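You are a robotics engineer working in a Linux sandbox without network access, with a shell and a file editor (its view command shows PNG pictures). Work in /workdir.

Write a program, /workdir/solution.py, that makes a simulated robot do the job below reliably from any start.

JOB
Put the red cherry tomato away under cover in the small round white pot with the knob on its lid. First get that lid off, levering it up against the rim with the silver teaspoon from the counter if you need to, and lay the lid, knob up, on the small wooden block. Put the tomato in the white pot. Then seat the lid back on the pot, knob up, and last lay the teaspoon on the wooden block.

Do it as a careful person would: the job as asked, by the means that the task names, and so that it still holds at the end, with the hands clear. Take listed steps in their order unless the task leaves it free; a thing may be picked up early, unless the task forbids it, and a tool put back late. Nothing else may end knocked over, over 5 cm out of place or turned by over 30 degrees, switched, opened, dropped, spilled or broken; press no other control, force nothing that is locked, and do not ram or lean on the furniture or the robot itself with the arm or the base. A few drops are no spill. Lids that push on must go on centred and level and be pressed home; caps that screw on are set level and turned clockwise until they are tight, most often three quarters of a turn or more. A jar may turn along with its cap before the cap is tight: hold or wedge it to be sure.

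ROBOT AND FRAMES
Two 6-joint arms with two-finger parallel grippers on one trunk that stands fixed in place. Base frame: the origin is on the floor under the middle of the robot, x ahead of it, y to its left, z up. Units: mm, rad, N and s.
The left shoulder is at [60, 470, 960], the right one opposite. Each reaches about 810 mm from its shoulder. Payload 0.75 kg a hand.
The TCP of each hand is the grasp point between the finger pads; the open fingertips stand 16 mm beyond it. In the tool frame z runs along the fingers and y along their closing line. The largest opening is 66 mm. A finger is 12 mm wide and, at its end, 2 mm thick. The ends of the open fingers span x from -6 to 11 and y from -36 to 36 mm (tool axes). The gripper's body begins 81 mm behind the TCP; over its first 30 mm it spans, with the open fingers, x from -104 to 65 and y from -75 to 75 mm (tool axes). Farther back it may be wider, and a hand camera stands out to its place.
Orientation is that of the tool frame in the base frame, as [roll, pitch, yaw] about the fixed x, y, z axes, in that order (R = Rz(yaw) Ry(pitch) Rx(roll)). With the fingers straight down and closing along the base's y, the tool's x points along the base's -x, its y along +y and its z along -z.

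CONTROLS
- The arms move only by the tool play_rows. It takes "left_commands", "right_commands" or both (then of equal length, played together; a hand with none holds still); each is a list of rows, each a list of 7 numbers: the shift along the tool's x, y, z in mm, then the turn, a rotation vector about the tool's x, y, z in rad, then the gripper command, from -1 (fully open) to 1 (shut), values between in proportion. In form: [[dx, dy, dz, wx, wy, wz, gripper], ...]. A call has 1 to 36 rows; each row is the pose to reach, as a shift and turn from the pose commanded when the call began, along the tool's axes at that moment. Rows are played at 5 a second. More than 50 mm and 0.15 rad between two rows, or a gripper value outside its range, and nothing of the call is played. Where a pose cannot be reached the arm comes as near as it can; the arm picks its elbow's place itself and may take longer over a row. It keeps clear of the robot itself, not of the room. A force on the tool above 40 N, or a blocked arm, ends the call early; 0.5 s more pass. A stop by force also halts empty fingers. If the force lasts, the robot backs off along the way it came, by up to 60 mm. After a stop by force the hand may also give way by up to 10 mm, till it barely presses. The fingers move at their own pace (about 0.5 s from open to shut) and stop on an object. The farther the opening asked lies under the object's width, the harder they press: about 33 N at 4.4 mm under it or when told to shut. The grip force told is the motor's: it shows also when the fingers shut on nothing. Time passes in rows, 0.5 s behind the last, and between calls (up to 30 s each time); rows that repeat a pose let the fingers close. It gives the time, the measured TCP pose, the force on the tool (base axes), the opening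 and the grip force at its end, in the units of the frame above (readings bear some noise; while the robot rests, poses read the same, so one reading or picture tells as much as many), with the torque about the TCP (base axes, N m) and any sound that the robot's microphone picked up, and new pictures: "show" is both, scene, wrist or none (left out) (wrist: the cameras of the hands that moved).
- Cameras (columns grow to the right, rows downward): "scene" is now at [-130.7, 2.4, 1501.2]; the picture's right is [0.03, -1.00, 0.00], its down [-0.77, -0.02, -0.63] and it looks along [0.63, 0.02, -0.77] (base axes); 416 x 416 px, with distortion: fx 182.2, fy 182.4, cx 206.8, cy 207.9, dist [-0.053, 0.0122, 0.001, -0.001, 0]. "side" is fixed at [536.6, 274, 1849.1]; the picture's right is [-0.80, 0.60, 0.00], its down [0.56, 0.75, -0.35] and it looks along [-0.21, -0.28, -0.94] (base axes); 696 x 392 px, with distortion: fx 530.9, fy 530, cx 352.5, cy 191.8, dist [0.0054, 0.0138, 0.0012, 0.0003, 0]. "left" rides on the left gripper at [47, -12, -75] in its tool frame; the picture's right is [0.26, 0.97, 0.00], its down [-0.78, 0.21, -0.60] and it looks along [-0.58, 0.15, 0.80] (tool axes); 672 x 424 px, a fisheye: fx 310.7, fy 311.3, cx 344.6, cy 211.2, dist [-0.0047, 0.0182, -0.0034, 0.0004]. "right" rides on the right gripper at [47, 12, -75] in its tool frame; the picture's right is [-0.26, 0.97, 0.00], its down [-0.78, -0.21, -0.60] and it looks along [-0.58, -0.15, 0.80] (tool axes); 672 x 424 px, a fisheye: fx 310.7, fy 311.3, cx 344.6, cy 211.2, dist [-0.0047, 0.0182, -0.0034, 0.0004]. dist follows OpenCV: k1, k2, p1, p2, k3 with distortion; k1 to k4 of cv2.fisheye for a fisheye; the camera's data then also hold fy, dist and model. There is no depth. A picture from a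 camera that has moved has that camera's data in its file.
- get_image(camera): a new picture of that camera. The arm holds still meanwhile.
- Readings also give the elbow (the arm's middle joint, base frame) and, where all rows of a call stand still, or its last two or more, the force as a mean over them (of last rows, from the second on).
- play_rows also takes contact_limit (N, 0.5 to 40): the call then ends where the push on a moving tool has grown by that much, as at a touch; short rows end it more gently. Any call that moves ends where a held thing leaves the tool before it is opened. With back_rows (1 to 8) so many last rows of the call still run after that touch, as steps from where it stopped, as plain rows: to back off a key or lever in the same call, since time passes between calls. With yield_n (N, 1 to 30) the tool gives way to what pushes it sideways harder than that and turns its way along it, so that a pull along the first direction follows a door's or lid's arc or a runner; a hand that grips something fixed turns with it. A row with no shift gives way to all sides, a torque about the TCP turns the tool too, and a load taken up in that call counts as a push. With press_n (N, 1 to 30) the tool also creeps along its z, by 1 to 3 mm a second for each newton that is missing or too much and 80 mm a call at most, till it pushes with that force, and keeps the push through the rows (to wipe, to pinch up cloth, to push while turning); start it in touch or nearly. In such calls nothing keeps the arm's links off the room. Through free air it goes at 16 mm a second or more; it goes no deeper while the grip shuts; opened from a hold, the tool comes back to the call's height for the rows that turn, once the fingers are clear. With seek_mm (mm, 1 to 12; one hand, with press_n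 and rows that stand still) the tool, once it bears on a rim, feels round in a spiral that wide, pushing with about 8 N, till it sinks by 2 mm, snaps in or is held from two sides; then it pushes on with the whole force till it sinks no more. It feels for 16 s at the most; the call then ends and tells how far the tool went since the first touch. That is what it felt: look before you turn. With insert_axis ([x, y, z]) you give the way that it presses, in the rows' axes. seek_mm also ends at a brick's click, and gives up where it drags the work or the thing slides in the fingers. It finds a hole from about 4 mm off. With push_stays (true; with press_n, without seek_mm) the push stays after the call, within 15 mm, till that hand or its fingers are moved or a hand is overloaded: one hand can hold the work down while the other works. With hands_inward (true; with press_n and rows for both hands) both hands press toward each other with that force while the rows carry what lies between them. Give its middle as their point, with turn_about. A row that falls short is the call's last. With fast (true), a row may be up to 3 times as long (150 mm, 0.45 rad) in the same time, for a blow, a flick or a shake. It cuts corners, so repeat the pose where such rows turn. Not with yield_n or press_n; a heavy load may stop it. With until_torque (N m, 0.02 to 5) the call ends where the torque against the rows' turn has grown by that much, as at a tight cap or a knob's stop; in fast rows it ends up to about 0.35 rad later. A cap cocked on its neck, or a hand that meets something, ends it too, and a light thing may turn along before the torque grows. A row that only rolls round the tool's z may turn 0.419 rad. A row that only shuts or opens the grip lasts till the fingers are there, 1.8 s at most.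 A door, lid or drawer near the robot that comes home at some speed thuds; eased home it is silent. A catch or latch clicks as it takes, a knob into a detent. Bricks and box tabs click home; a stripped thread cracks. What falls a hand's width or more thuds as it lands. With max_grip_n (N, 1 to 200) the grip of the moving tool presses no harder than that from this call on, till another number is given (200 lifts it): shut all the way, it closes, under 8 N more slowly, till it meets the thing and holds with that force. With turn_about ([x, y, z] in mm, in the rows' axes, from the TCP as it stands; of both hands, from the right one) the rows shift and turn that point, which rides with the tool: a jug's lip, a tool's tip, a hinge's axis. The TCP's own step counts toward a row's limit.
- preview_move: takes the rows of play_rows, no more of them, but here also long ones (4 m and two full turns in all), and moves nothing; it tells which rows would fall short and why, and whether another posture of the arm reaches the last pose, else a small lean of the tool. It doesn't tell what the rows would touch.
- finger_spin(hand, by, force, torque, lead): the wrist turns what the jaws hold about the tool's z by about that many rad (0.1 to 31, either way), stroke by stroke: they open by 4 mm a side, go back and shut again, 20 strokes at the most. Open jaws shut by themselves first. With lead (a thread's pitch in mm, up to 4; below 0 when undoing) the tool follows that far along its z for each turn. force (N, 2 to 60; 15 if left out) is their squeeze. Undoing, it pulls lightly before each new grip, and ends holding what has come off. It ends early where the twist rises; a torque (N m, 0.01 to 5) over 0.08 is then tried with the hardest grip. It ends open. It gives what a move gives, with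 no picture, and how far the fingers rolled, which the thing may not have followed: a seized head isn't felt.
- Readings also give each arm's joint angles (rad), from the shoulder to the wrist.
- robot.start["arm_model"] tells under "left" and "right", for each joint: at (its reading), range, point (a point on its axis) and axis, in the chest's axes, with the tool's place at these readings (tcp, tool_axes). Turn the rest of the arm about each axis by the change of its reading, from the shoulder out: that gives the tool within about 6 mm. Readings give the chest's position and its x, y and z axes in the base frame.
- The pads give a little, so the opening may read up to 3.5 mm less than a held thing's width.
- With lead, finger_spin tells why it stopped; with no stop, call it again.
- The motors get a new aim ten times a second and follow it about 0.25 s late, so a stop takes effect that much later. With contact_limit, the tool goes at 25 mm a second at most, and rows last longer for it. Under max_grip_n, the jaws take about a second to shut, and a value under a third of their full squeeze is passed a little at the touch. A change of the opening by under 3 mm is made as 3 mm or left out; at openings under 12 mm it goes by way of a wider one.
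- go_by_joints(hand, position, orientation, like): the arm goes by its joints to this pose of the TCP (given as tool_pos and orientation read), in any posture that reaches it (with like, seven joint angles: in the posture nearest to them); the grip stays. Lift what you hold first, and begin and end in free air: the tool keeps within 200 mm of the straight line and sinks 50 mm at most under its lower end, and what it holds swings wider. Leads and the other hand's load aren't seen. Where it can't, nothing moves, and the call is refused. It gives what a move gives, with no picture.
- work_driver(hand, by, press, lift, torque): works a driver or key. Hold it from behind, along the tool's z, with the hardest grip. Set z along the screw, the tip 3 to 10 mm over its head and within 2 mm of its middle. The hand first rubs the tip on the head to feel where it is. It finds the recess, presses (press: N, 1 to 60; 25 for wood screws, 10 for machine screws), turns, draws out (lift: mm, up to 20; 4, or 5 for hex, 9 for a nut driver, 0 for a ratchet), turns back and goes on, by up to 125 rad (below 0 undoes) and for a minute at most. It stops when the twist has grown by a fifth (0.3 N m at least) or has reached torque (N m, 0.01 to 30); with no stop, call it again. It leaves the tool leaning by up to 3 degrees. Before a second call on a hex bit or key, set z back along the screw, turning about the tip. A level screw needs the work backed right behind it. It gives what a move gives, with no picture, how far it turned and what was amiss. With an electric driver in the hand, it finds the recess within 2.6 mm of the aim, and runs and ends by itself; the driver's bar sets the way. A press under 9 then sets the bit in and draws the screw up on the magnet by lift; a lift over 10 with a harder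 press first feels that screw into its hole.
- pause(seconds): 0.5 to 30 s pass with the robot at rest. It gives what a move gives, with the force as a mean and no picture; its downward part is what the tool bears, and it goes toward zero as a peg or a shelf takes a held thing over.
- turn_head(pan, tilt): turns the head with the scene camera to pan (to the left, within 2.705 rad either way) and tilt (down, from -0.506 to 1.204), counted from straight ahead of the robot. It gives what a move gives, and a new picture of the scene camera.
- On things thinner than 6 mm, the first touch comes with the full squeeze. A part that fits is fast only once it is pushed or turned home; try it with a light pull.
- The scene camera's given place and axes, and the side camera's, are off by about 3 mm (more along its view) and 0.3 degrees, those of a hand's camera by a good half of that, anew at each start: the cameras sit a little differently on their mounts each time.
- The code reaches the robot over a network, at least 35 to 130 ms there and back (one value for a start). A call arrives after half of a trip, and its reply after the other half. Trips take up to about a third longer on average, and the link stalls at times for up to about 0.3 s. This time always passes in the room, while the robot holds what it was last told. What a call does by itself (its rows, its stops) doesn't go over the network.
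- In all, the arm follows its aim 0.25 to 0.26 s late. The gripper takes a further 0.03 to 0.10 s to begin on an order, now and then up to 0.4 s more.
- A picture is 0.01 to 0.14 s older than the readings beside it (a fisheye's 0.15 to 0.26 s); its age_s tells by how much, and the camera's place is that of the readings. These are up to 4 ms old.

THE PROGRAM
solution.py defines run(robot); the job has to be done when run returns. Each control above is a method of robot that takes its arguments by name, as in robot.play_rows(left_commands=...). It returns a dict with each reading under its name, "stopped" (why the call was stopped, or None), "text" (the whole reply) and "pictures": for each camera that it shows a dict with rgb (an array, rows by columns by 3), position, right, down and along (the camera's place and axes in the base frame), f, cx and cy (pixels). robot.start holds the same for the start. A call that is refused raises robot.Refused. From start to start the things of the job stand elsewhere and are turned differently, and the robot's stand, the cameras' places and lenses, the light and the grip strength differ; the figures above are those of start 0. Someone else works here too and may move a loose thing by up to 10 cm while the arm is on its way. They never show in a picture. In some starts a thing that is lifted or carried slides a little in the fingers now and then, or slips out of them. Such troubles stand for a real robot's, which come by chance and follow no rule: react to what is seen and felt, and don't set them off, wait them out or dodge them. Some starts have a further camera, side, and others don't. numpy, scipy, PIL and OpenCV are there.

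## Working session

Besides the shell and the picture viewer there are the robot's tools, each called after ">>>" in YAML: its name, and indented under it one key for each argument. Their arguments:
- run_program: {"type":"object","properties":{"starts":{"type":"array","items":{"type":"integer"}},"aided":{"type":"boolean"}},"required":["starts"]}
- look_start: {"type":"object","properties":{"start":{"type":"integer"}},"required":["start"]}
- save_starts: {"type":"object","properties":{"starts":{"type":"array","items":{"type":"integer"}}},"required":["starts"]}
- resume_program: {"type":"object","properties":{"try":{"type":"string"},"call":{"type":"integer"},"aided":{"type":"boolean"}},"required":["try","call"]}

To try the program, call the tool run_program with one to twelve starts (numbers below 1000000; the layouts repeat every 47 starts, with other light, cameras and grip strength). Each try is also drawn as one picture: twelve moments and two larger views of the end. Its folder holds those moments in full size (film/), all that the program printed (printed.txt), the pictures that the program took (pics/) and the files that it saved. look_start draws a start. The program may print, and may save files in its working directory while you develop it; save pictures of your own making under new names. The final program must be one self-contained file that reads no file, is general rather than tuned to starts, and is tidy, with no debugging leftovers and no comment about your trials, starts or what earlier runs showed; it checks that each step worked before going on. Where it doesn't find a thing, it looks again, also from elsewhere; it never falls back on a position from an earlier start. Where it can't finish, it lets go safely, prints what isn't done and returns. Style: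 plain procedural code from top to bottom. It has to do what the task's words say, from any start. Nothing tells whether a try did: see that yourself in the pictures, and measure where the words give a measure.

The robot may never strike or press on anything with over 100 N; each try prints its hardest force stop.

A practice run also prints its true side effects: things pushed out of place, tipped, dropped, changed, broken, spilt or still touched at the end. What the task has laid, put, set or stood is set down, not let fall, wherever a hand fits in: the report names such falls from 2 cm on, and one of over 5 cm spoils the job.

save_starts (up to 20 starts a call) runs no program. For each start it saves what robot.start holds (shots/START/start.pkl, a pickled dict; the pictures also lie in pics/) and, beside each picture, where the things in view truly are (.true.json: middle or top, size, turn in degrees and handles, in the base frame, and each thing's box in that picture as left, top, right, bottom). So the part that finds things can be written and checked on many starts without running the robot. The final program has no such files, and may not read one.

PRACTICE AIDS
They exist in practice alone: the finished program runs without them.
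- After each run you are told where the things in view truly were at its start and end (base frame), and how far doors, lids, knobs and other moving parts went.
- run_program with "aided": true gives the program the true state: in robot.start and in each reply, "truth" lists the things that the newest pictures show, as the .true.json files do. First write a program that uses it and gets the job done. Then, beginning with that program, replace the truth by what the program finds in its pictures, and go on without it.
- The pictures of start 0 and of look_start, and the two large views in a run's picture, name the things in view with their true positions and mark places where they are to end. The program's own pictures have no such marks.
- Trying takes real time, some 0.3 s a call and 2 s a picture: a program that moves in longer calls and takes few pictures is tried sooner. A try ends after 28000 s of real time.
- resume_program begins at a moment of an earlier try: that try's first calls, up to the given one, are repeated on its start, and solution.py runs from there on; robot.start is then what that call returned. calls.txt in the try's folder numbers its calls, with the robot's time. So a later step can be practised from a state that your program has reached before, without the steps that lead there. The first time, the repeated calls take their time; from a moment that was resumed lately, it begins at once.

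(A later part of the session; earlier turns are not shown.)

```bash
cd /workdir && ls && wc -l src/*.py dev/*.py && cat src/p1.py
```

```text
dev
lst.py
pics
runs
shots
solution.py
src
start0
  483 src/p1.py
  151 src/p2.py
  391 src/p3.py
   20 dev/akin.py
   13 dev/an1.py
   31 dev/an2.py
   15 dev/an3.py
   40 dev/an4.py
   25 dev/an5.py
  108 dev/base.py
   38 dev/cam.py
    9 dev/creep.py
  101 dev/dbg.py
   11 dev/depth.py
   29 dev/e1.py
   27 dev/e2.py
   25 dev/e3.py
   31 dev/feas.py
   14 dev/jn.py
   14 dev/jn2.py
   36 dev/kin.py
    8 dev/lag.py
   14 dev/mont.py
   20 dev/plot.py
   22 dev/sheet.py
   23 dev/stations.py
   38 dev/t.py
   20 dev/tv1.py
   29 dev/tv2.py
  105 dev/vis.py
   28 dev/x1.py
   24 dev/x2.py
 1943 total
"""Put the cherry tomato away in the small white pot, close the pot, and lay the teaspoon on the block.

Things are found by fitting their outlines to the pictures. Every fit also calibrates the arm that
carries the camera, so all poses here are true poses in the base frame (mm, rad), not readings.
A pose is a pair (position, rotation matrix); a thing's origin is the middle of its foot.
"""
import cv2
import numpy as np
from scipy.spatial.transform import Rotation

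STATE = {}


# ---------------------------------------------------------------- geometry

UP = np.array([0.0, 0.0, 1.0])


def length(v):
    return np.linalg.norm(v, axis=-1)


def unit(v):
    return v / np.maximum(length(v), 1e-12)[..., None]


def turn(vector):
    return Rotation.from_rotvec(vector).as_matrix()


def turn_vector(matrix):
    return Rotation.from_matrix(matrix).as_rotvec()


def about_z(angle):
    c, s = np.cos(angle), np.sin(angle)
    return np.array([[c, -s, 0], [s, c, 0], [0, 0, 1]])


def about_y(angle):
    c, s = np.cos(angle), np.sin(angle)
    return np.array([[c, 0, s], [0, 1, 0], [-s, 0, c]])


def compose(first, second):
    return first[0] + first[1] @ second[0], first[1] @ second[1]


def inverse(pose):
    return -pose[0] @ pose[1], pose[1].T


def heading(v):
    return np.arctan2(v[1], v[0])


def tilt(rotation):
    return np.arccos(np.clip(rotation[2, 2], -1, 1))


def carry_over(lever):
    """Maps a small shift and turn of a body to those of its point at the end of the lever."""
    matrix = np.eye(6)
    matrix[:3, 3:] = np.cross(lever, np.eye(3))
    return matrix


# ---------------------------------------------------------------- shapes, each a list of convex parts

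def lathe(profile, n=48):
    a = np.arange(n) * 2 * np.pi / n
    return np.concatenate([np.c_[r * np.cos(a), r * np.sin(a), np.full(n, z)] for r, z in profile])


def ellipsoid(radii, centre, n=32, rings=13):
    a = np.linspace(-np.pi / 2, np.pi / 2, rings)
    return lathe(zip(np.cos(a), np.sin(a)), n) * radii + centre


def lattice(xs, ys, zs):
    return np.array([[x, y, z] for x in xs for y in ys for z in zs], float)


def fill(corners, n):
    return np.concatenate([np.linspace(a, b, n) for i, a in enumerate(corners) for b in corners[:i]])


COUNTER = 915.0
BLOCK_HEIGHT = 40.0
POT_HEIGHT = 65.0
POT_MOUTH = 34.5
LID_SEAT = 58.0

POT = [lathe([(27.5, 0), (27.5, 4)]),
       lathe([(27, 4), (35, 11), (40.8, 19), (43.7, 26), (44.6, 33), (43.7, 41), (41.2, 49), (38.3, 56)]),
       lathe([(38.3, 57), (39.2, 61), (39.2, POT_HEIGHT)])]
LID = [lathe([(32, 0), (32, 7)]),
       lathe([(39.2, 7), (39.2, 9.6), (30, 13.5), (20, 17), (8, 19.5)]),
       lathe([(5, 19), (5, 28)]),
       lathe([(6, 26), (9.2, 28.5), (9.9, 31.5), (9.1, 34.3), (6, 36)])]
COVERED_POT = POT + [part + LID_SEAT * UP for part in LID[1:]]
SHAPES = {
    "pot": POT,
    "lid": LID,
    "block": [np.concatenate([ellipsoid(3, c, 12, 7) for c in lattice((-67, 67), (-37, 37), (3, 37))])],
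    "tomato": [ellipsoid([15, 15, 13.8], 13.6 * UP)],
    "spoon": [lathe([(1, 7), (0.7, 2.5), (0.3, 0.3)], 24) * [22, 15, 1] + [49, 0, 0],
              np.concatenate([lattice([x], (-y, y), (1.5, 3.5)) for x, y in ((-70, 7.3), (-58, 9), (29, 2.6))])],
    "crock": [lathe([(48, 0), (59, 15), (60, 60), (57, 118), (35, 128)]), lathe([(9, 125), (13, 140)])],
}
THINGS = list(SHAPES)
HALF_TURNS = {"block": 1, "spoon": 2}

# Room that each thing takes up, as rounded boxes: half length, half width, corner radius, height.
ROOM = {"pot": [(0, 0, 45, 50), (0, 0, 40, 65)], "lid": [(0, 0, 40, 17), (0, 0, 10, 36)],
        "block": [(70, 40, 0, 40)], "tomato": [(0, 0, 15, 30)], "spoon": [(58, 0, 14, 7)],
        "crock": [(0, 0, 65, 130), (0, 0, 20, 142)], "cover": [(0, 0, 40, 75), (0, 0, 10, 94)]}

# One finger in the tool frame, with y counted from its pad, and the rest of the hand.
FINGER = [np.concatenate([lattice((-4, 8.5), (0, 2.5), [17]), lattice([20], (6, 26), [-40]),
                          lattice([-23], (6, 28), [-57])]),
          np.concatenate([lattice([x], (7, 29), [z]) for x, z in
                          ((20, -39), (26, -45), (27, -53), (19, -62), (19, -81), (-15, -81), (-15, -57))])]
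FINGER_POINTS = np.unique(np.concatenate([fill(part, 4) for part in FINGER]).round(), axis=0)
BODY_POINTS = np.concatenate([lattice((-35, 0, 35), np.linspace(-78, 78, 7), (-81, -110, -140)),
                              lattice((-104, -80, -55), (-35, 0, 35), (-81, -125)),
                              lattice((50, 67), (-35, 0, 35), (-72, -95, -120)),
                              lathe([(42, z) for z in (-165, -195, -225)], 8)])


def shape(name):
    return COVERED_POT if name == "pot" and STATE["covered"] else SHAPES[name]


def both_fingers(points, opening):
    side = points + [0, opening / 2, 0]
    return side, side * [1, -1, 1]


# ---------------------------------------------------------------- kinematics

UPPER_ARM, FOREARM, WRIST_TO_TCP = 305.9, 300.0, 199.7
SHOULDERS = {"left": np.array([60.0, 470.0, 960.0]), "right": np.array([60.0, -470.0, 960.0])}
HANDS = list(SHOULDERS)

# Joint ranges in use: swing, shoulder, elbow, forearm roll, wrist bend, hand roll.
JOINT_LOW = np.array([-2.0, -0.6, 0.42, -1.45, 0.25, -2.9])
JOINT_HIGH = np.array([2.0, 1.33, 2.3, 1.45, 2.1, 2.9])


def tool_pose(hand, q):
    forearm = about_z(q[0]) @ about_y(q[1] + q[2])
    tool = forearm @ about_z(q[3]) @ about_y(q[4]) @ about_z(q[5])
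    elbow = SHOULDERS[hand] + UPPER_ARM * (about_z(q[0]) @ about_y(q[1]))[:, 2]
    return elbow + FOREARM * forearm[:, 2] + WRIST_TO_TCP * tool[:, 2], tool


def joints_for(hand, position, rotation):
    wrist = position - WRIST_TO_TCP * rotation[:, 2] - SHOULDERS[hand]
    elbow = np.arccos(np.clip((wrist @ wrist - UPPER_ARM ** 2 - FOREARM ** 2) / (2 * UPPER_ARM * FOREARM), -1, 1))
    shoulder = (np.arctan2(length(wrist[:2]), wrist[2])
                - np.arctan2(FOREARM * np.sin(elbow), UPPER_ARM + FOREARM * np.cos(elbow)))
    rest = (about_z(heading(wrist)) @ about_y(shoulder + elbow)).T @ rotation
    return np.array([heading(wrist), shoulder, elbow,
                     heading(rest[:, 2]), tilt(rest), np.arctan2(rest[2, 1], -rest[2, 0])])


def in_range(q):
    return bool(np.all((q > JOINT_LOW) & (q < JOINT_HIGH)))


def jacobian(hand, q):
    position, rotation = tool_pose(hand, q)
    nudged = [tool_pose(hand, q + dq) for dq in np.eye(6) * 1e-5]
    return np.array([np.r_[p - position, turn_vector(r @ rotation.T)] for p, r in nudged]).T / 1e-5


def pointing(yaw, lean):
    """Fingers down, their tips leaning out toward yaw; the closing line stays level."""
    return about_z(yaw) @ about_y(np.pi - lean)


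def outward(hand, position):
    return heading(position - SHOULDERS[hand])


def read_joints(hand):
    """The arm's joint readings in the terms of tool_pose."""
    angles = np.delete(STATE["readings"][hand + "_joint angles"], 2)
    return angles * ([-1, 1, 1, -1, 1, -1] if hand == "left" else np.ones(6)) + [0, 0.1965, -0.1965, 0, 0, 0]


def true_joints(hand):
    return read_joints(hand) + STATE["offsets"][hand][:6]


def true_pose(hand):
    return tool_pose(hand, true_joints(hand))


def opening(hand):
    return STATE["readings"][hand + "_gripper_width"]


# ---------------------------------------------------------------- pictures

def project(view, points):
    """Pixels of points in the base frame."""
    x, y, z = np.moveaxis((points - view["eye"]).astype(np.float32) @ view["axes"].astype(np.float32), -1, 0)
    k = [float(c) for c in view["dist"]]
    if view["model"] == "fisheye":
        r = np.hypot(x, y) + 1e-6
        angle = np.arctan2(r, z)
        a2 = angle * angle
        scale = angle * (1 + a2 * (k[0] + a2 * (k[1] + a2 * (k[2] + a2 * k[3])))) / r
        u, v = x * scale, y * scale
    else:
        x, y = x / np.maximum(z, 1), y / np.maximum(z, 1)
        r2 = np.minimum(x * x + y * y, 4)
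        scale = 1 + r2 * (k[0] + r2 * (k[1] + r2 * k[4]))
        u = x * scale + 2 * k[2] * x * y + k[3] * (r2 + 2 * x * x)
        v = y * scale + 2 * k[3] * x * y + k[2] * (r2 + 2 * y * y)
    return np.stack([view["f"] * u + view["cx"], view["fy"] * v + view["cy"]], -1).astype(np.float32)


def sample(image, pixels):
    return cv2.remap(image, np.clip(pixels, -9, 9999).astype(np.float32), None, cv2.INTER_LINEAR)


def blank_out(mask, view, points):
    cv2.fillConvexPoly(mask, cv2.convexHull(np.clip(project(view, points), -999, 1999).astype(np.int32)), 0)


def make_view(camera, picture):
    """A picture with its camera's pose and a mask of the pixels that the fingers leave free."""
    view = {"dist": np.zeros(5), "model": "radial", "fy": picture["f"], **picture, "camera": camera}
    view["colour"] = np.asarray(picture["rgb"], np.float32)
    view["eye"] = np.array(picture["position"], float)
    view["axes"] = np.array([picture["right"], picture["down"], picture["along"]], float).T
    free = np.ones(view["colour"].shape[:2], np.float32)
    if camera in HANDS:
        view["joints"] = read_joints(camera)
        position, rotation = tool_pose(camera, view["joints"])
        view["mount"] = (rotation.T @ (view["eye"] - position), rotation.T @ view["axes"])
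        free = cv2.circle(0 * free, (int(view["cx"]), int(view["cy"])), int(1.08 * view["f"]), 1, -1)
        for part in FINGER:
            for finger in both_fingers(fill(part, 8), opening(camera)):
                blank_out(free, view, position + finger @ rotation.T)
        calibrate(view)
    view["free"] = cv2.erode(free, np.ones((9, 9)), borderValue=0)
    return view


def calibrate(view):
    """Gives a hand camera's view the pose that the arm's latest calibration yields."""
    hand = view["camera"]
    if hand in HANDS:
        offsets = STATE["offsets"][hand]
        view["tool"] = position, rotation = tool_pose(hand, view["joints"] + offsets[:6])
        view["eye"] = position + rotation @ (view["mount"][0] + offsets[6:])
        view["axes"] = rotation @ view["mount"][1]


def take_view(camera):
    return make_view(camera, STATE["robot"].get_image(camera=camera)["pictures"][camera])


def likeness(view, name, floor):
    """A grey picture in which the thing is brighter than what it stands on."""
    red, green, blue = np.moveaxis(view["colour"], 2, 0)
    if name == "block":
        return np.minimum(red, green) - 0.85 * blue
    if name == "tomato":
        return 0.5 * (red - green) * np.clip((green - blue + 6) / 16, 0, 1)
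    if name == "crock":
        return 0.5 * (red - green)
    if name == "spoon":
        return blue - green if floor > COUNTER + 20 else (red + green + blue) / 3
    return np.minimum(np.minimum(red, green), blue)


def outline(parts, pose, eye, count):
    """Points on a shape's outline as seen from the eye, and their outward normals."""
    origin, rotation = pose
    rays = [part @ rotation.T + (origin - eye) for part in parts]
    along = unit(np.concatenate(rays).mean(0))
    across = unit(np.cross(along, [0.3, 0.5, 0.1]))
    sideways = np.stack([across, np.cross(along, across)], 1)
    hulls = []
    for part in rays:
        flat = part @ sideways / np.maximum(part @ along, 1)[:, None]
        first = cv2.convexHull((1000 * flat).astype(np.float32), returnPoints=False)[:, 0]
        second = np.roll(first, -1)
        arc = np.r_[0, np.cumsum(length(flat[second] - flat[first]))]
        hulls.append((part[first], part[second], unit(np.cross(part[second], part[first])), arc))
    step = max(hull[3][-1] for hull in hulls) / count
    points, normals = [], []
    for i, (first, second, normal, arc) in enumerate(hulls):
        s = np.arange(step / 2, arc[-1], step)
        k = np.searchsorted(arc, s) - 1
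        spots = first[k] + ((s - arc[k]) / np.diff(arc)[k])[:, None] * (second - first)[k]
        outside = np.ones(len(spots), bool)
        for other in hulls[:i] + hulls[i + 1:]:
            outside &= (spots @ other[2].T).max(1) > 0
        points.append(spots[outside] + eye)
        normals.append(normal[k][outside])
    return np.concatenate(points), np.concatenate(normals)


def search(view, image, free, name, centre, reach):
    """The likeliest few upright poses of the thing within reach (along x and y) of the centre."""
    distance = length(centre - view["eye"])
    step = max(0.9 * distance / view["f"], 2.5)
    margin = step if name in ("spoon", "tomato") else 1.3 * step
    tiles = np.ceil(np.array(reach) / (0.2 * distance)).astype(int)
    half = np.array(reach) / tiles
    shifts = lattice(*[np.arange(-h, h + step, step) for h in half], [0])[:, None]
    found = []
    for middle in centre + lattice(*[h * np.arange(1 - n, n, 2) for h, n in zip(half, tiles)], [0]):
        if length(project(view, middle) - [view["cx"], view["cy"]]) > 1.5 * view["f"]:
            continue
        for yaw in np.radians(np.arange(0, max(1, 180 * HALF_TURNS.get(name, 0)), 7.5)):
            points, normals = outline(shape(name), (middle, about_z(yaw)), view["eye"], 26)
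            inner = project(view, points - margin * normals + shifts)
            outer = project(view, points + 1.3 * margin * normals + shifts)
            seen = sample(free, inner) * sample(free, outer)
            contrast = np.clip((sample(image, inner) - sample(image, outer) - 8) / 35, -1, 1)
            score = (seen * contrast).sum(1) / (seen.sum(1) + 0.3 * len(points))
            found.append((score.max(), middle + shifts[score.argmax(), 0], yaw))
    best = []
    for score, position, yaw in sorted(found, key=lambda item: -item[0]):
        if len(best) < 4 and score > 0.1 and all(length(position - p) > 10 or abs(yaw - y) > 0.4 for p, y in best):
            best.append((position, yaw))
    return [(position, about_z(yaw)) for position, yaw in best]


def find_edges(view, image, free, name, pose, reach):
    """For the visible outline: pixels per mm, how far out the nearest edge lies, and its strength."""
    points, normals = outline(shape(name), pose, view["eye"], 140)
    pixels = project(view, points)
    across = project(view, points + normals) - pixels
    s = np.arange(-reach - 1.5, reach + 1.6, 0.5)
    probes = pixels[:, None] + s[:, None] * unit(across)[:, None]
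    values = sample(image, probes)
    drop = (values[:, :-4] - values[:, 4:]) * sample(free, probes)[:, 2:-2]
    s = s[2:-2]
    j = np.argmax((drop * np.exp(-0.5 * (s / reach) ** 2))[:, 1:-1], 1) + 1
    before, strength, after = (drop[np.arange(len(j)), j + d] for d in (-1, 0, 1))
    offset = s[j] + 0.25 * np.clip((after - before) / np.maximum(2 * strength - before - after, 1e-3), -1, 1)
    seen = sample(free, pixels[None])[0] > 0.99
    return seen.mean(), [a[seen] for a in (points, normals, length(across), offset, strength)]


def fit(view, image, free, name, guess, covariance):
    """Fits the outline to the picture's edges, given a guess of the pose and that guess's covariance."""
    origin, rotation = guess
    prior = 4 * np.eye(7)
    prior[:6, :6] = np.linalg.inv(covariance)
    pixels_per_mm = view["f"] / length(origin - view["eye"])
    blur = 0.0
    for reach in np.round(np.geomspace(max(3, (4 if name == "spoon" else 7) * pixels_per_mm), 2.5, 12)):
        share, (points, normals, scale, offset, strength) = find_edges(
            view, image, free, name, (origin, rotation), reach)
        if share < 0.2:
            return None
        offset = offset - blur
        slope = np.c_[normals * scale[:, None], np.cross(points - origin, normals) * scale[:, None], 1 + 0 * scale]
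        weight = np.clip(strength / 35, 0, 1) / (1 + (3 * offset / reach) ** 2) * 0.2 * min(1, pixels_per_mm)
        information = prior + slope.T @ (slope * weight[:, None])
        drift = np.r_[origin - guess[0], turn_vector(rotation @ guess[1].T), blur]
        change = np.linalg.solve(information, slope.T @ (weight * offset) - prior @ drift)
        origin, rotation, blur = origin + change[:3], turn(change[3:6]) @ rotation, blur + change[6]
    matched = (abs(offset) < np.clip(0.6 * pixels_per_mm, 0.9, 2)) * np.clip((strength - 6) / 12, 0, 1)
    return {"pose": (origin, rotation), "covariance": np.linalg.inv(information)[:6, :6],
            "quality": matched.mean() * share / (share + 0.08) * 1.08, "share": share}


def free_pixels(view, name):
    """The view's mask without the other things that hide this one or have its colour."""
    free = view["free"].copy()
    hides = {"block": ("pot", "lid", "spoon"), "pot": ("lid",), "spoon": ("pot", "lid"), "lid": ("pot",)}
    for other in {*hides.get(name, ()), STATE["held"]} - {name}:
        if other in STATE["poses"] or other and other == STATE["held"]:
            origin, rotation = pose_of(other)
            for part in shape(other):
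                middle = part.mean(0)
                blank_out(free, view, origin + (part + 2.5 * unit(part - middle)) @ rotation.T)
    return free


def spot(view, name, centre, reach):
    """The best fit of the thing standing near the centre, or None if the picture does not show it."""
    image, free = likeness(view, name, centre[2]), free_pixels(view, name)
    if view["camera"] in HANDS:
        doubt = np.sqrt(STATE["covariance"].diagonal()[slot(view["camera"])][:5].sum())
        spread = [30, 30, 6 + 200 * doubt, 0.03 + doubt, 0.03 + doubt, 0.5]
    else:
        spread = [30, 30, 2, 0.01, 0.01, 0.5]
    guesses = search(view, image, free, name, centre, reach)
    fits = [fit(view, image, free, name, guess, np.diag(spread) ** 2) for guess in guesses]
    fits = [f for f in fits if f and f["quality"] > 0.55 and tilt(f["pose"][1]) < 4 * spread[3] + 0.1
            and abs(f["pose"][0][2] - centre[2]) < 3 * spread[2]]
    return max(fits, key=lambda f: f["quality"], default=None)


# ---------------------------------------------------------------- what is known of the arms and the things

# One Kalman filter holds each arm's six joint offsets and camera shift, and each thing's pose.
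OFFSET_SPREAD = np.array([0.022, 0.009, 0.012, 0.05, 0.03, 0.04, 1, 1, 1])
OFFSET_DRIFT = np.array([0.001, 0.001, 0.0015, 0.003, 0.003, 0.004, 0, 0, 0])


def slot(name):
    first = 9 * HANDS.index(name) if name in HANDS else 18 + 6 * THINGS.index(name)
    return slice(first, first + (9 if name in HANDS else 6))


def pose_of(name):
    if name == STATE["held"]:
        return compose(true_pose(STATE["holder"]), STATE["in_hand"])
    if name == "lid" and STATE["covered"]:
        return STATE["poses"]["pot"][0] + LID_SEAT * UP, np.eye(3)
    return STATE["poses"][name]


def stands_at(name, pose, floor, doubt=40):
    """Notes that the thing stands upright on the floor, and forgets where it stood before."""
    STATE["poses"][name] = (np.r_[pose[0][:2], floor], about_z(heading(pose[1][:, 0])))
    covariance, place = STATE["covariance"], slot(name)
    covariance[place, :] = covariance[:, place] = 0
    lying = 0.05 if name == "tomato" else 0.006
    covariance[place, place] = np.diag(np.array([doubt, doubt, 0.4, lying, lying, 0.5]) ** 2)


def learn(view, name, fitted, floor):
    """Lets a fit correct both the thing's pose and the calibration of the arm that saw it."""
    hand, (origin, rotation) = view["camera"], fitted["pose"]
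    lever = carry_over(origin - view["eye"])
    wobble = [0.3] * 3 + [0.002] * 3 if hand in HANDS else [3] * 3 + [0.005] * 3
    noise = fitted["covariance"] + lever @ np.diag(wobble) ** 2 @ lever.T
    covariance = STATE["covariance"]
    sees = np.zeros((6, len(covariance)))
    sees[:, slot(name)] = np.eye(6)
    if hand in HANDS:
        moves = carry_over(origin - view["tool"][0]) @ jacobian(hand, view["joints"])
        sees[:, slot(hand)] = -np.c_[moves, np.r_[view["tool"][1], np.zeros((3, 3))]]
        travelled = length(view["joints"] - STATE["last_look"].get(hand, view["joints"]))
        covariance[slot(hand), slot(hand)] += np.diag(OFFSET_DRIFT ** 2) * min(1, 2 * travelled)
        STATE["last_look"][hand] = view["joints"]
    for moved in (name not in STATE["poses"], True):
        if moved:
            stands_at(name, fitted["pose"], floor)
        known, turned = STATE["poses"][name]
        seen = rotation @ about_z(np.pi) if name == "block" and rotation[:, 0] @ turned[:, 0] < 0 else rotation
        surprise = np.r_[origin - known, turn_vector(seen @ turned.T) if name in HALF_TURNS
                         else np.r_[np.cross(turned[:, 2], rotation[:, 2])[:2], 0]]
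        expected = noise + sees @ covariance @ sees.T
        misfit = surprise @ np.linalg.solve(expected, surprise)
        if misfit < 30 and abs(known[2] - floor) < 10:
            break
    if misfit > 60:
        return False
    gain = np.linalg.solve(expected, sees @ covariance).T
    change = gain @ surprise
    covariance -= gain @ expected @ gain.T
    for arm in HANDS:
        STATE["offsets"][arm] = STATE["offsets"][arm] + change[slot(arm)]
    for thing, (position, turned) in STATE["poses"].items():
        STATE["poses"][thing] = (position + change[slot(thing)][:3], turn(change[slot(thing)][3:]) @ turned)
    calibrate(view)
    return True


def begin(robot):
    STATE.update(robot=robot, readings=robot.start, covered=True, held=None, holder=None, in_hand=None,
                 poses={}, last_look={}, grips=dict.fromkeys(HANDS, -1.0),
                 senses=dict.fromkeys(HANDS, np.ones(6)), offsets=dict.fromkeys(HANDS, np.zeros(9)),
                 covariance=np.diag(np.r_[OFFSET_SPREAD, OFFSET_SPREAD, np.ones(6 * len(THINGS))] ** 2))
    STATE["aims"] = {hand: read_joints(hand) for hand in HANDS}


WORK_CENTRE = np.array([480.0, 0.0, COUNTER])
WORK_REACH = (230, 440)
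```

```bash
cd /workdir && cat src/p2.py
```

```text
# ---------------------------------------------------------------- room round the hand

def hand_points(pose, gap, loaded=False):
    points = np.concatenate([*both_fingers(FINGER_POINTS, gap), BODY_POINTS])
    if loaded and STATE["held"]:
        load = np.concatenate(SHAPES[STATE["held"]])[::3]
        points = np.concatenate([points, STATE["in_hand"][0] + load @ STATE["in_hand"][1].T])
    return pose[0] + points @ pose[1].T


def clearance(points, ignore=()):
    """The least distance from the points to the things that stand on the counter."""
    least = np.inf
    for name, (origin, rotation) in STATE["poses"].items():
        if name in ignore or name == STATE["held"]:
            continue
        local = (points - origin) @ rotation
        boxes = ROOM[name] + (ROOM["cover"] if name == "pot" and STATE["covered"] else [])
        for half_length, half_width, radius, height in boxes:
            beside = length(np.maximum(abs(local[:, :2]) - [half_length, half_width], 0)) - radius
            least = min(least, np.hypot(np.maximum(beside, 0), np.maximum(local[:, 2] - height, 0)).min())
    return least


def raised(pose, height):
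    return pose[0] + height * UP, pose[1]


def shifted(pose, along_tool):
    return pose[0] + pose[1] @ along_tool, pose[1]


# ---------------------------------------------------------------- moving

def note(hand, reply):
    STATE["readings"] = {**STATE["readings"], **reply}
    if reply["stopped"]:
        STATE["aims"][hand] = read_joints(hand)
        raise RuntimeError(f"the {hand} arm was stopped: {reply['stopped']}")


def send(hand, aims, **options):
    """Plays joint aims as rows, each counted from the aim that stood when its call began."""
    while aims:
        back, rows = inverse(tool_pose(hand, STATE["aims"][hand])), []
        while aims and len(rows) < 36 and (not rows or length(rows[-1][3:6]) < 2):
            aim, *aims = aims
            shift, rotation = compose(back, tool_pose(hand, aim))
            rows.append([*shift.tolist(), *turn_vector(rotation).tolist(), STATE["grips"][hand]])
        reply = STATE["robot"].play_rows(**{hand + "_commands": rows}, **options)
        STATE["aims"][hand] = aim
        note(hand, reply)


def anchor(hand, position, rotation):
    """Goes by joints to a pose as it is read, after which the arm's aim is known exactly."""
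    orientation = Rotation.from_matrix(rotation).as_euler("xyz")
    reply = STATE["robot"].go_by_joints(hand=hand, position=position.tolist(), orientation=orientation.tolist())
    STATE["aims"][hand] = joints_for(hand, position, rotation)
    note(hand, reply)


def friction_lag(q, sense):
    """How far each joint's aim must lie from its place before it moves in this sense."""
    reach = UPPER_ARM * np.sin(q[1]) + FOREARM * np.sin(q[1] + q[2])
    return np.where(sense > 0, [2, -5, 0, 2, 2, 2], [-2, -0.09 * reach - 1, -13, -2, -4, -2]) / 1000


def pieces(hand, start, goal, step, turn_step):
    (p0, r0), (p1, r1) = tool_pose(hand, start), tool_pose(hand, goal)
    angle = max(length(turn_vector(r0.T @ r1)), abs(goal - start).max())
    count = int(1 + max(length(p1 - p0) / step, angle / turn_step))
    return np.arange(1, count + 1) / count


def follow(hand, path, step):
    """Moves through true joint angles, aiming past each by the friction's lag, and eases to a halt."""
    at, sense, aims = read_joints(hand), STATE["senses"][hand], [STATE["aims"][hand]]
    for to_go, q in zip(range(len(path), 0, -1), np.array(path) - STATE["offsets"][hand][:6]):
        sense = np.where((q - at) * sense < -0.002, -sense, sense)
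        at = np.where((q - at) * sense > 0, q, at)
        last, aim = aims[-1], q + friction_lag(q, sense)
        pace = min(1.5 * step, 6 * to_go ** 2)
        aims += [last + share * (aim - last) for share in pieces(hand, last, aim, pace, min(pace / 200, 0.11))]
    STATE["senses"][hand] = sense
    send(hand, aims[1:] + aims[-1:] * 2)


def nearest_joints(hand, pose):
    return np.clip(joints_for(hand, *pose), JOINT_LOW - 0.05, JOINT_HIGH + 0.05)


def line(hand, corners, step):
    """Joint angles that take the TCP straight from corner to corner, as far as the arm's reach allows."""
    path, start = [], true_joints(hand)
    for goal in [nearest_joints(hand, corner) for corner in corners]:
        p0, p1 = tool_pose(hand, start)[0], tool_pose(hand, goal)[0]
        path += [nearest_joints(hand, (p0 + share * (p1 - p0), tool_pose(hand, start + share * (goal - start))[1]))
                 for share in pieces(hand, start, goal, step, 0.09)]
        start = goal
    return path


def go(hand, *corners):
    follow(hand, line(hand, corners, 6), 6)


def travel(hand, pose):
    """Moves to the pose through free air, no higher than it takes to clear everything on the way."""
    ends = [true_pose(hand), tool_pose(hand, nearest_joints(hand, pose))]

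    def room(at):
        points = hand_points(at, opening(hand), loaded=True)
        return min(clearance(points), points[:, 2].min() - COUNTER)

    at_ends = [room(end) - 2 for end in ends]
    for height in (0, *(max(end[0][2] for end in ends) + np.arange(0, 200, 15))):
        path = line(hand, [raised(end, height - end[0][2]) for end in ends if end[0][2] < height] + ends[1:], 25)
        if all(room(at) > min(18, *(least + 0.3 * length(at[0] - end[0]) for least, end in zip(at_ends, ends)))
               for at in (tool_pose(hand, q) for q in path)):
            break
    follow(hand, path, 25)


def park(hand):
    """Takes the hand aside, clear of the things and of the head camera's view."""
    pose = np.array([290.0, 0.96 * SHOULDERS[hand][1], 1155.0]), pointing(0, 0)
    if length(true_pose(hand)[0] - pose[0]) > 50:
        if true_pose(hand)[0][2] < 1140:
            travel(hand, pose)
        anchor(hand, *pose)


def set_fingers(hand, gap, force=25):
    STATE["grips"][hand] = float(np.clip(1 - gap / 33, -1, 1))
    send(hand, [STATE["aims"][hand]] * (4 if gap else 8), max_grip_n=force)


def touch_down(hand, pose, beyond):
    """Lowers the hand to the pose and aims on below it, so that the soft arm rests there lightly."""
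    go(hand, raised(pose, 12), raised(pose, -beyond))


def feel_around(hand, pose):
    """Circles the fingertips ever wider round the pose, by the wrist alone."""
    wrist = shifted(pose, [0, 0, -WRIST_TO_TCP])
    swings = [0.0006 * k * np.array([np.cos(0.8 * k), np.sin(0.8 * k), 0]) for k in (*range(32), 0)]
    follow(hand, [nearest_joints(hand, compose(wrist, (turn(swing) @ (WRIST_TO_TCP * UP), turn(swing))))
                  for swing in swings], 6)
```

```bash
cd /workdir && cat src/p3.py
```

```text
# ---------------------------------------------------------------- looking for things

def sight(view, name):
    """True if the picture shows the thing near its known place."""
    centre = pose_of(name)[0]
    fitted = spot(view, name, centre, (20, 20))
    return fitted is not None and learn(view, name, fitted, centre[2])


def seek(view, name, centre, reach):
    """True if the picture shows the thing on the counter within reach of the centre, or on the block."""
    places = [(np.r_[centre[:2], COUNTER], reach)]
    if name in GRIPS and "block" in STATE["poses"]:
        places.insert(0, (raised(pose_of("block"), BLOCK_HEIGHT)[0], (60, 60)))
    found = []
    for middle, around in places:
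        fitted = spot(view, name, middle, around)
        if fitted and fitted["share"] > 0.45 and fitted["quality"] > 0.62:
            if middle[2] == COUNTER or over_block(fitted["pose"][0], 0):
                found.append((fitted, middle[2]))
    found.sort(key=lambda item: -item[0]["quality"] - 0.1 * (item[1] > COUNTER))
    return any(learn(view, name, *item) for item in found)


def over_block(point, margin):
    origin, rotation = pose_of("block")
    return bool(np.all(abs((point - origin) @ rotation)[:2] < np.array(ROOM["block"][0][:2]) - margin))


def views_around():
    """Pictures of the work place, from one viewpoint after another."""
    for hand in HANDS:
        park(hand)
    yield take_view("scene")
    for hand in HANDS:
        for swing in (0.3, 0.75, 1.1):
            yaw = -np.sign(SHOULDERS[hand][1]) * swing
            travel(hand, (SHOULDERS[hand] + about_z(yaw) @ [400, 0, 170], pointing(yaw, 0)))
            yield take_view(hand)
        park(hand)


def find(names):
    """Searches the whole work place for the things; gives those that it could not find."""
    for name in names:
        STATE["poses"].pop(name, None)
    for view in views_around():
        names = [name for name in names if not seek(view, name, WORK_CENTRE, WORK_REACH)]
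        if not names:
            break
    return names


def look(hand, name):
    """Updates all that the hand's camera shows; gives how far the named thing is from where it was."""
    name = "pot" if name == "lid" and STATE["covered"] else name
    before = pose_of(name)
    view = take_view(hand)
    if STATE["held"]:
        check_hold(view)
    for thing in sorted(set(STATE["poses"]) - {"crock"}, key=lambda thing: (thing != name, thing)):
        origin, share = pose_of(thing)[0], share_in_view(view, thing)
        if not sight(view, thing) and (thing == name or share > 0.6):
            if not seek(view, thing, origin, (130, 130)) and thing == name and share > 0.4:
                if find([name]):
                    raise RuntimeError(f"cannot find the {name}")
                return np.inf
    after = pose_of(name)
    return length(after[0] - before[0]) + (50 * length(after[1][:, 0] - before[1][:, 0]) if name in HALF_TURNS else 0)


def share_in_view(view, name):
    points = outline(shape(name), pose_of(name), view["eye"], 60)[0]
    return sample(free_pixels(view, name), project(view, points)[None]).mean()


def check_hold(view):
    """Makes sure that the thing is still in the fingers, and measures how it sits there."""
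    name, hand = STATE["held"], STATE["holder"]
    if opening(hand) < GRIPS[name]["widths"][0]:
        raise RuntimeError(f"the {name} has slipped out of the fingers")
    guess, (position, rotation) = pose_of(name), view["tool"]
    play = carry_over(guess[0] - position - rotation @ pad_point(name)) @ np.kron(np.eye(2), rotation)
    covariance = play @ np.diag(GRIPS[name]["play"]) ** 2 @ play.T
    fitted = fit(view, likeness(view, name, COUNTER), free_pixels(view, name), name, guess, covariance)
    if fitted and fitted["quality"] > 0.55:
        STATE["in_hand"] = compose(inverse(view["tool"]), fitted["pose"])


def tomato_in_pot():
    """Looks down into the open pot with the left hand's camera."""
    hand, mouth = "left", raised(pose_of("pot"), POT_HEIGHT)[0]
    park("right")
    set_fingers(hand, 66)
    options = []
    for lean, roll, slant in np.radians(lattice(range(0, 50, 10), (0, 45, -45, 90, -90), (0, 8, 16, 24, 32))):
        rotation = pointing(outward(hand, mouth), lean) @ about_z(roll)
        ray = pointing(outward(hand, mouth), slant)[:, 2]
        ray = unit(ray - 0.4 * rotation[:, 0] * abs(np.sin(roll)))
        pose = (mouth - 165 * ray - rotation @ [47, 0, -75], rotation)
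        if ray @ rotation @ [-0.59, 0, 0.81] > 0.85:
            options.append((strain(hand, pose, "tomato", ()) + 4 * (1 + ray[2]) * 4, pose))
    travel(hand, min(options, key=lambda option: option[0])[1])
    view = take_view(hand)
    sight(view, "pot") or seek(view, "pot", mouth, (130, 130))
    inside = np.ones_like(view["free"])
    blank_out(inside, view, pose_of("pot")[0] + lathe([(POT_MOUTH, POT_HEIGHT)]))
    red, green, blue = view["colour"][(inside == 0) & (view["free"] > 0)].T
    return np.sum(red > 1.6 * np.maximum(green, blue) + 10) > 150


# ---------------------------------------------------------------- choosing how to hold a thing

# For each thing: the grip's height over its foot and depth along the fingers, the gap of the open
# fingers, the squeeze, the openings that mean a hold, and how it may shift and turn between the pads.
GRIPS = {
    "lid": {"height": 31.5, "depth": 9, "gap": 48, "force": 25, "widths": (14, 23),
            "play": (3, 1.5, 3, 0.08, 0.15, 0.08)},
    "tomato": {"height": 13.6, "depth": 10, "gap": 52, "force": 4, "widths": (22, 35),
               "play": (4, 1.5, 4, 0.01, 0.01, 0.01)},
    "spoon": {"height": 2, "depth": 17, "gap": 30, "force": 25, "widths": (2.5, 15),
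              "play": (4, 1.5, 3, 0.08, 0.12, 0.08)},
}
STOPOVER_COST = 10


def pad_point(name):
    return np.array([2.0, 0.0, GRIPS[name]["depth"]])


def hold_pose(name, pose, hand, swing, lean):
    """The tool's pose that holds the thing; the spoon is pinched with the fingertips on its floor."""
    rotation = pointing(swing + (heading(pose[1][:, 0]) if name == "spoon" else outward(hand, pose[0])), lean)
    position = pose[0] + GRIPS[name]["height"] * UP - rotation @ pad_point(name)
    if name == "spoon":
        position[2] = pose[0][2] - (FINGER_POINTS @ rotation[2]).min()
    return position, rotation


def strain(hand, pose, name, ignore):
    """How awkward the pose is for the arm; infinite where it is out of reach or touches something."""
    q = joints_for(hand, *pose)
    if not in_range(q):
        return np.inf
    room = clearance(np.concatenate([hand_points(shifted(pose, [0, 0, -back]), GRIPS[name]["gap"])
                                     for back in (0, 30)]), ignore)
    if room < 4 or pose[0][2] + (BODY_POINTS @ pose[1][2]).min() < COUNTER + 8:
        return np.inf
    return (np.pi - tilt(pose[1]) + 0.15 * abs(q[3]) + 0.1 * abs(q[5])
            + 3 * max(0, 0.8 - q[2]) + 0.05 * max(0, 20 - room))


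def easiest(hand, poses, name, ignore):
    return min(((strain(hand, pose, name, ignore), pose) for pose in poses), key=lambda option: option[0])


def goal_poses(name, goal, hand, in_hand):
    """The tool's poses that bring the held thing to its goal: onto the block, or onto or into the pot."""
    origin, rotation = pose_of(goal)
    if name == "tomato":
        # The fingers go as far into the pot's mouth as they fit, which is less the more they lean.
        yaw, leans = outward(hand, origin), np.radians(np.arange(0, 61, 3))
        return [(origin + about_z(yaw) @ [2 + 7 * np.sin(lean), 0, POT_HEIGHT]
                 + pointing(yaw, lean) @ [-2, 0, 46 * np.cos(lean) - 26], pointing(yaw, lean)) for lean in leans]
    place = origin + (BLOCK_HEIGHT if goal == "block" else LID_SEAT) * UP
    yaws = np.arange(0, 360, 15)
    if name == "spoon":
        yaws = np.degrees(heading(rotation[:, 0])) + np.array([-18, -9, 0, 9, 18, 162, 171, 180, 189, 198])
    return [compose((place, about_z(yaw)), inverse(in_hand)) for yaw in np.radians(yaws)]


def choose_hold(name, pose, goal):
    """The easiest hold as (cost, hand, swing, lean), if possible one that also reaches the goal."""
    swings = (0, 180) if name == "spoon" else (0, 20, -20, 40, -40, 65, -65, 90, -90)
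    leans = np.arange(-35 if name == "spoon" else 0, 51, 5)
    ignore = [name]
    if pose[0][2] > COUNTER + 20:
        ignore.append("pot" if STATE["covered"] and name == "lid" else "block")
    holds = [(hand, swing, lean) for hand in HANDS for swing in np.radians(swings) for lean in np.radians(leans)]
    costs = [strain(hold[0], hold_pose(name, pose, *hold), name, ignore) for hold in holds]
    best = (np.inf, *holds[0])
    for cost, (hand, swing, lean) in sorted(zip(costs, holds)):
        if cost < best[0]:
            in_hand = compose(inverse(hold_pose(name, pose, hand, swing, lean)), pose)
            onward = easiest(hand, goal_poses(name, goal, hand, in_hand), name, (name, goal))[0]
            best = min(best, (cost + min(onward, STOPOVER_COST + 2 * max(0, 0.35 - lean)), hand, swing, lean))
    return best


def stopover(name, goal):
    """The tool's pose that rests the held thing on a free spot from where a new hold reaches the goal."""
    hand, points = STATE["holder"], np.concatenate(SHAPES[name])[::3]
    options = []
    for place in lattice(STATE["front"] + np.arange(40, 220, 20), np.arange(-120, 260, 20), [COUNTER]):
        poses = [(place, about_z(yaw)) for yaw in np.radians(np.arange(0, 360, 15))]
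        tools = [(pose, compose(pose, inverse(STATE["in_hand"]))) for pose in poses]
        fitting = [(strain(hand, tool, name, ()), pose, tool) for pose, tool in tools
                   if in_range(joints_for(hand, *tool)) and clearance(place + points @ pose[1].T) > 25
                   and place[0] + (points @ pose[1][0]).min() > STATE["front"] + 10]
        options += sorted(fitting, key=lambda option: option[0])[:6 if name == "spoon" else 1]
    options = [option for option in options if option[0] < np.inf]
    options.sort(key=lambda option: option[0] + length(option[1][0] - SHOULDERS["left"]) / 150)
    if not options:
        raise RuntimeError(f"there is no free spot for the {name}")
    return min(options[:30], key=lambda option: option[0] + choose_hold(name, option[1], goal)[0])[2]


# ---------------------------------------------------------------- picking up and putting down

def approach(name, goal):
    """Brings an open hand close over the thing, looking on the way; gives the hold."""
    for _ in range(5):
        cost, *hold = choose_hold(name, pose_of(name), goal)
        if cost == np.inf:
            raise RuntimeError(f"no hand can reach the {name}")
        hand = hold[0]
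        park("right" if hand == "left" else "left")
        set_fingers(hand, GRIPS[name]["gap"])
        travel(hand, shifted(hold_pose(name, pose_of(name), *hold), [37, 0, -100]))
        if look(hand, name) < 25:
            travel(hand, shifted(hold_pose(name, pose_of(name), *hold), [0, 0, -35]))
            if look(hand, name) < 8:
                return hold
    raise RuntimeError(f"the {name} does not stay in its place")


def pick_up(name, goal):
    grip, hold = GRIPS[name], approach(name, goal)
    hand, pose = hold[0], pose_of(name)
    grasp = hold_pose(name, pose, *hold)
    if name == "spoon":
        touch_down(hand, grasp, 4)
    else:
        go(hand, grasp)
        miss = grasp[0] - true_pose(hand)[0]
        if length(miss) > 2.5:
            go(hand, (grasp[0] + miss / 2, grasp[1]))
    set_fingers(hand, 0, grip["force"])
    if not grip["widths"][0] < opening(hand) < grip["widths"][1]:
        raise RuntimeError(f"the fingers have missed the {name}")
    origin, rotation = compose(inverse(true_pose(hand)), pose)
    origin[1] = -grip["height"] * rotation[1, 2]
    STATE.update(held=name, holder=hand, in_hand=(origin, rotation), covered=STATE["covered"] and name != "lid")
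    STATE["poses"].pop(name, None)
    go(hand, raised(true_pose(hand), 25))
    check_hold(take_view(hand))


def over(pose):
    """Where the hand waits just before it brings its load to the pose."""
    return raised(shifted(pose, [0, 0, -35]) if STATE["held"] == "tomato" else pose, 22)


def line_up(name, goal):
    """Looks at the goal from beside it and from over it; gives the tool's pose there, or None if out of reach."""
    hand = STATE["holder"]

    def target():
        cost, pose = easiest(hand, goal_poses(name, goal, hand, STATE["in_hand"]), name, (goal,))
        return pose if cost < np.inf else None

    for _ in range(5):
        if target() is None:
            return None
        position, rotation = target()
        beside = [position + about_z(heading(-rotation[:, 0])) @ [-45, side, 35] for side in (-125, 125)]
        travel(hand, (min(beside, key=lambda spot: length(spot - true_pose(hand)[0])), rotation))
        if look(hand, goal) < 30 and target() is not None:
            travel(hand, over(target()))
            if look(hand, goal) < 8:
                return target()
    raise RuntimeError(f"the {goal} does not stay in its place")


def set_down(pose, floor):
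    """Rests the held thing on the floor, lets go of it and looks at it."""
    name, hand = STATE["held"], STATE["holder"]
    touch_down(hand, pose, 4)
    stands_at(name, pose_of(name), floor)
    set_fingers(hand, GRIPS[name]["gap"])
    STATE["held"] = None
    go(hand, shifted(true_pose(hand), [0, 0, -25]))
    travel(hand, shifted(true_pose(hand), [25, 0, -60]))
    look(hand, name)


def bring(name, goal):
    """Takes the thing over its goal, changing holds on the counter if need be; gives the tool's pose at the goal."""
    for _ in range(4):
        if not STATE["held"]:
            if name not in STATE["poses"] and not (name == "lid" and STATE["covered"]) and find([name]):
                raise RuntimeError(f"cannot find the {name}")
            pick_up(name, goal)
        pose = line_up(name, goal)
        if pose is not None:
            return pose
        pose = stopover(name, goal)
        travel(STATE["holder"], raised(pose, 22))
        set_down(pose, COUNTER)
    raise RuntimeError(f"no hand can bring the {name} to the {goal}")


def may_have_shifted(name):
    stands_at(name, pose_of(name), COUNTER, doubt=6)


# ---------------------------------------------------------------- the steps of the job

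def lay_on_block(name):
    set_down(bring(name, "block"), COUNTER + BLOCK_HEIGHT)
    origin = pose_of(name)[0]
    if origin[2] < COUNTER + 20 or not over_block(origin, 25):
        raise RuntimeError(f"the {name} does not lie well on the block")


def put_in_pot(name):
    may_have_shifted("pot")
    pose = bring(name, "pot")
    hand, way_out = STATE["holder"], over(pose)
    go(hand, pose)
    set_fingers(hand, opening(hand) + 7)
    STATE["held"] = None
    go(hand, way_out)
    may_have_shifted("pot")
    if not tomato_in_pot():
        raise RuntimeError("the tomato is not to be seen in the pot")


def seat_on_pot(name):
    pose = bring(name, "pot")
    hand = STATE["holder"]

    def seated():
        check_hold(take_view(hand))
        origin, rotation = pose_of(name)
        return abs(origin[2] - COUNTER - LID_SEAT) < 2.5 and tilt(rotation) < 0.045

    touch_down(hand, pose, 4)
    if not seated():
        feel_around(hand, pose)
        go(hand, raised(pose, -5))
        if not seated():
            may_have_shifted("pot")
            raise RuntimeError("the lid has not gone into the pot's mouth")
    set_fingers(hand, GRIPS[name]["gap"])
    STATE.update(held=None, covered=True)
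    may_have_shifted("pot")
    go(hand, shifted(true_pose(hand), [0, 0, -25]))
    travel(hand, shifted(true_pose(hand), [37, 0, -75]))
    look(hand, "pot")


def recover():
    """Lifts the hands off whatever they touch, and notes a thing that is no longer held."""
    name = STATE["held"]
    if name and opening(STATE["holder"]) < GRIPS[name]["widths"][0]:
        STATE["held"] = None
    for hand in HANDS:
        if true_pose(hand)[0][2] < 1120:
            if not STATE["held"] and STATE["grips"][hand] == 1:
                set_fingers(hand, opening(hand) + 20)
            go(hand, raised(true_pose(hand), 35))
            anchor(hand, *tool_pose(hand, read_joints(hand)))


STEPS = [(lay_on_block, "lid", "laying the lid on the block"),
         (put_in_pot, "tomato", "putting the tomato in the pot"),
         (seat_on_pot, "lid", "seating the lid on the pot"),
         (lay_on_block, "spoon", "laying the teaspoon on the block")]


def run(robot):
    begin(robot)
    find(["pot", "block", "tomato", "crock", "spoon"])
    STATE["front"] = min((pose[0] + np.concatenate(shape(name)) @ pose[1].T)[:, 0].min()
                         for name, pose in STATE["poses"].items())
    for step, name, words in STEPS:
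        for _ in range(4):
            try:
                step(name)
                break
            except (RuntimeError, robot.Refused) as trouble:
                print(f"{words}: {trouble}")
                recover()
        else:
            print("not done:", words)
            break
    for hand in HANDS:
        park(hand)
```

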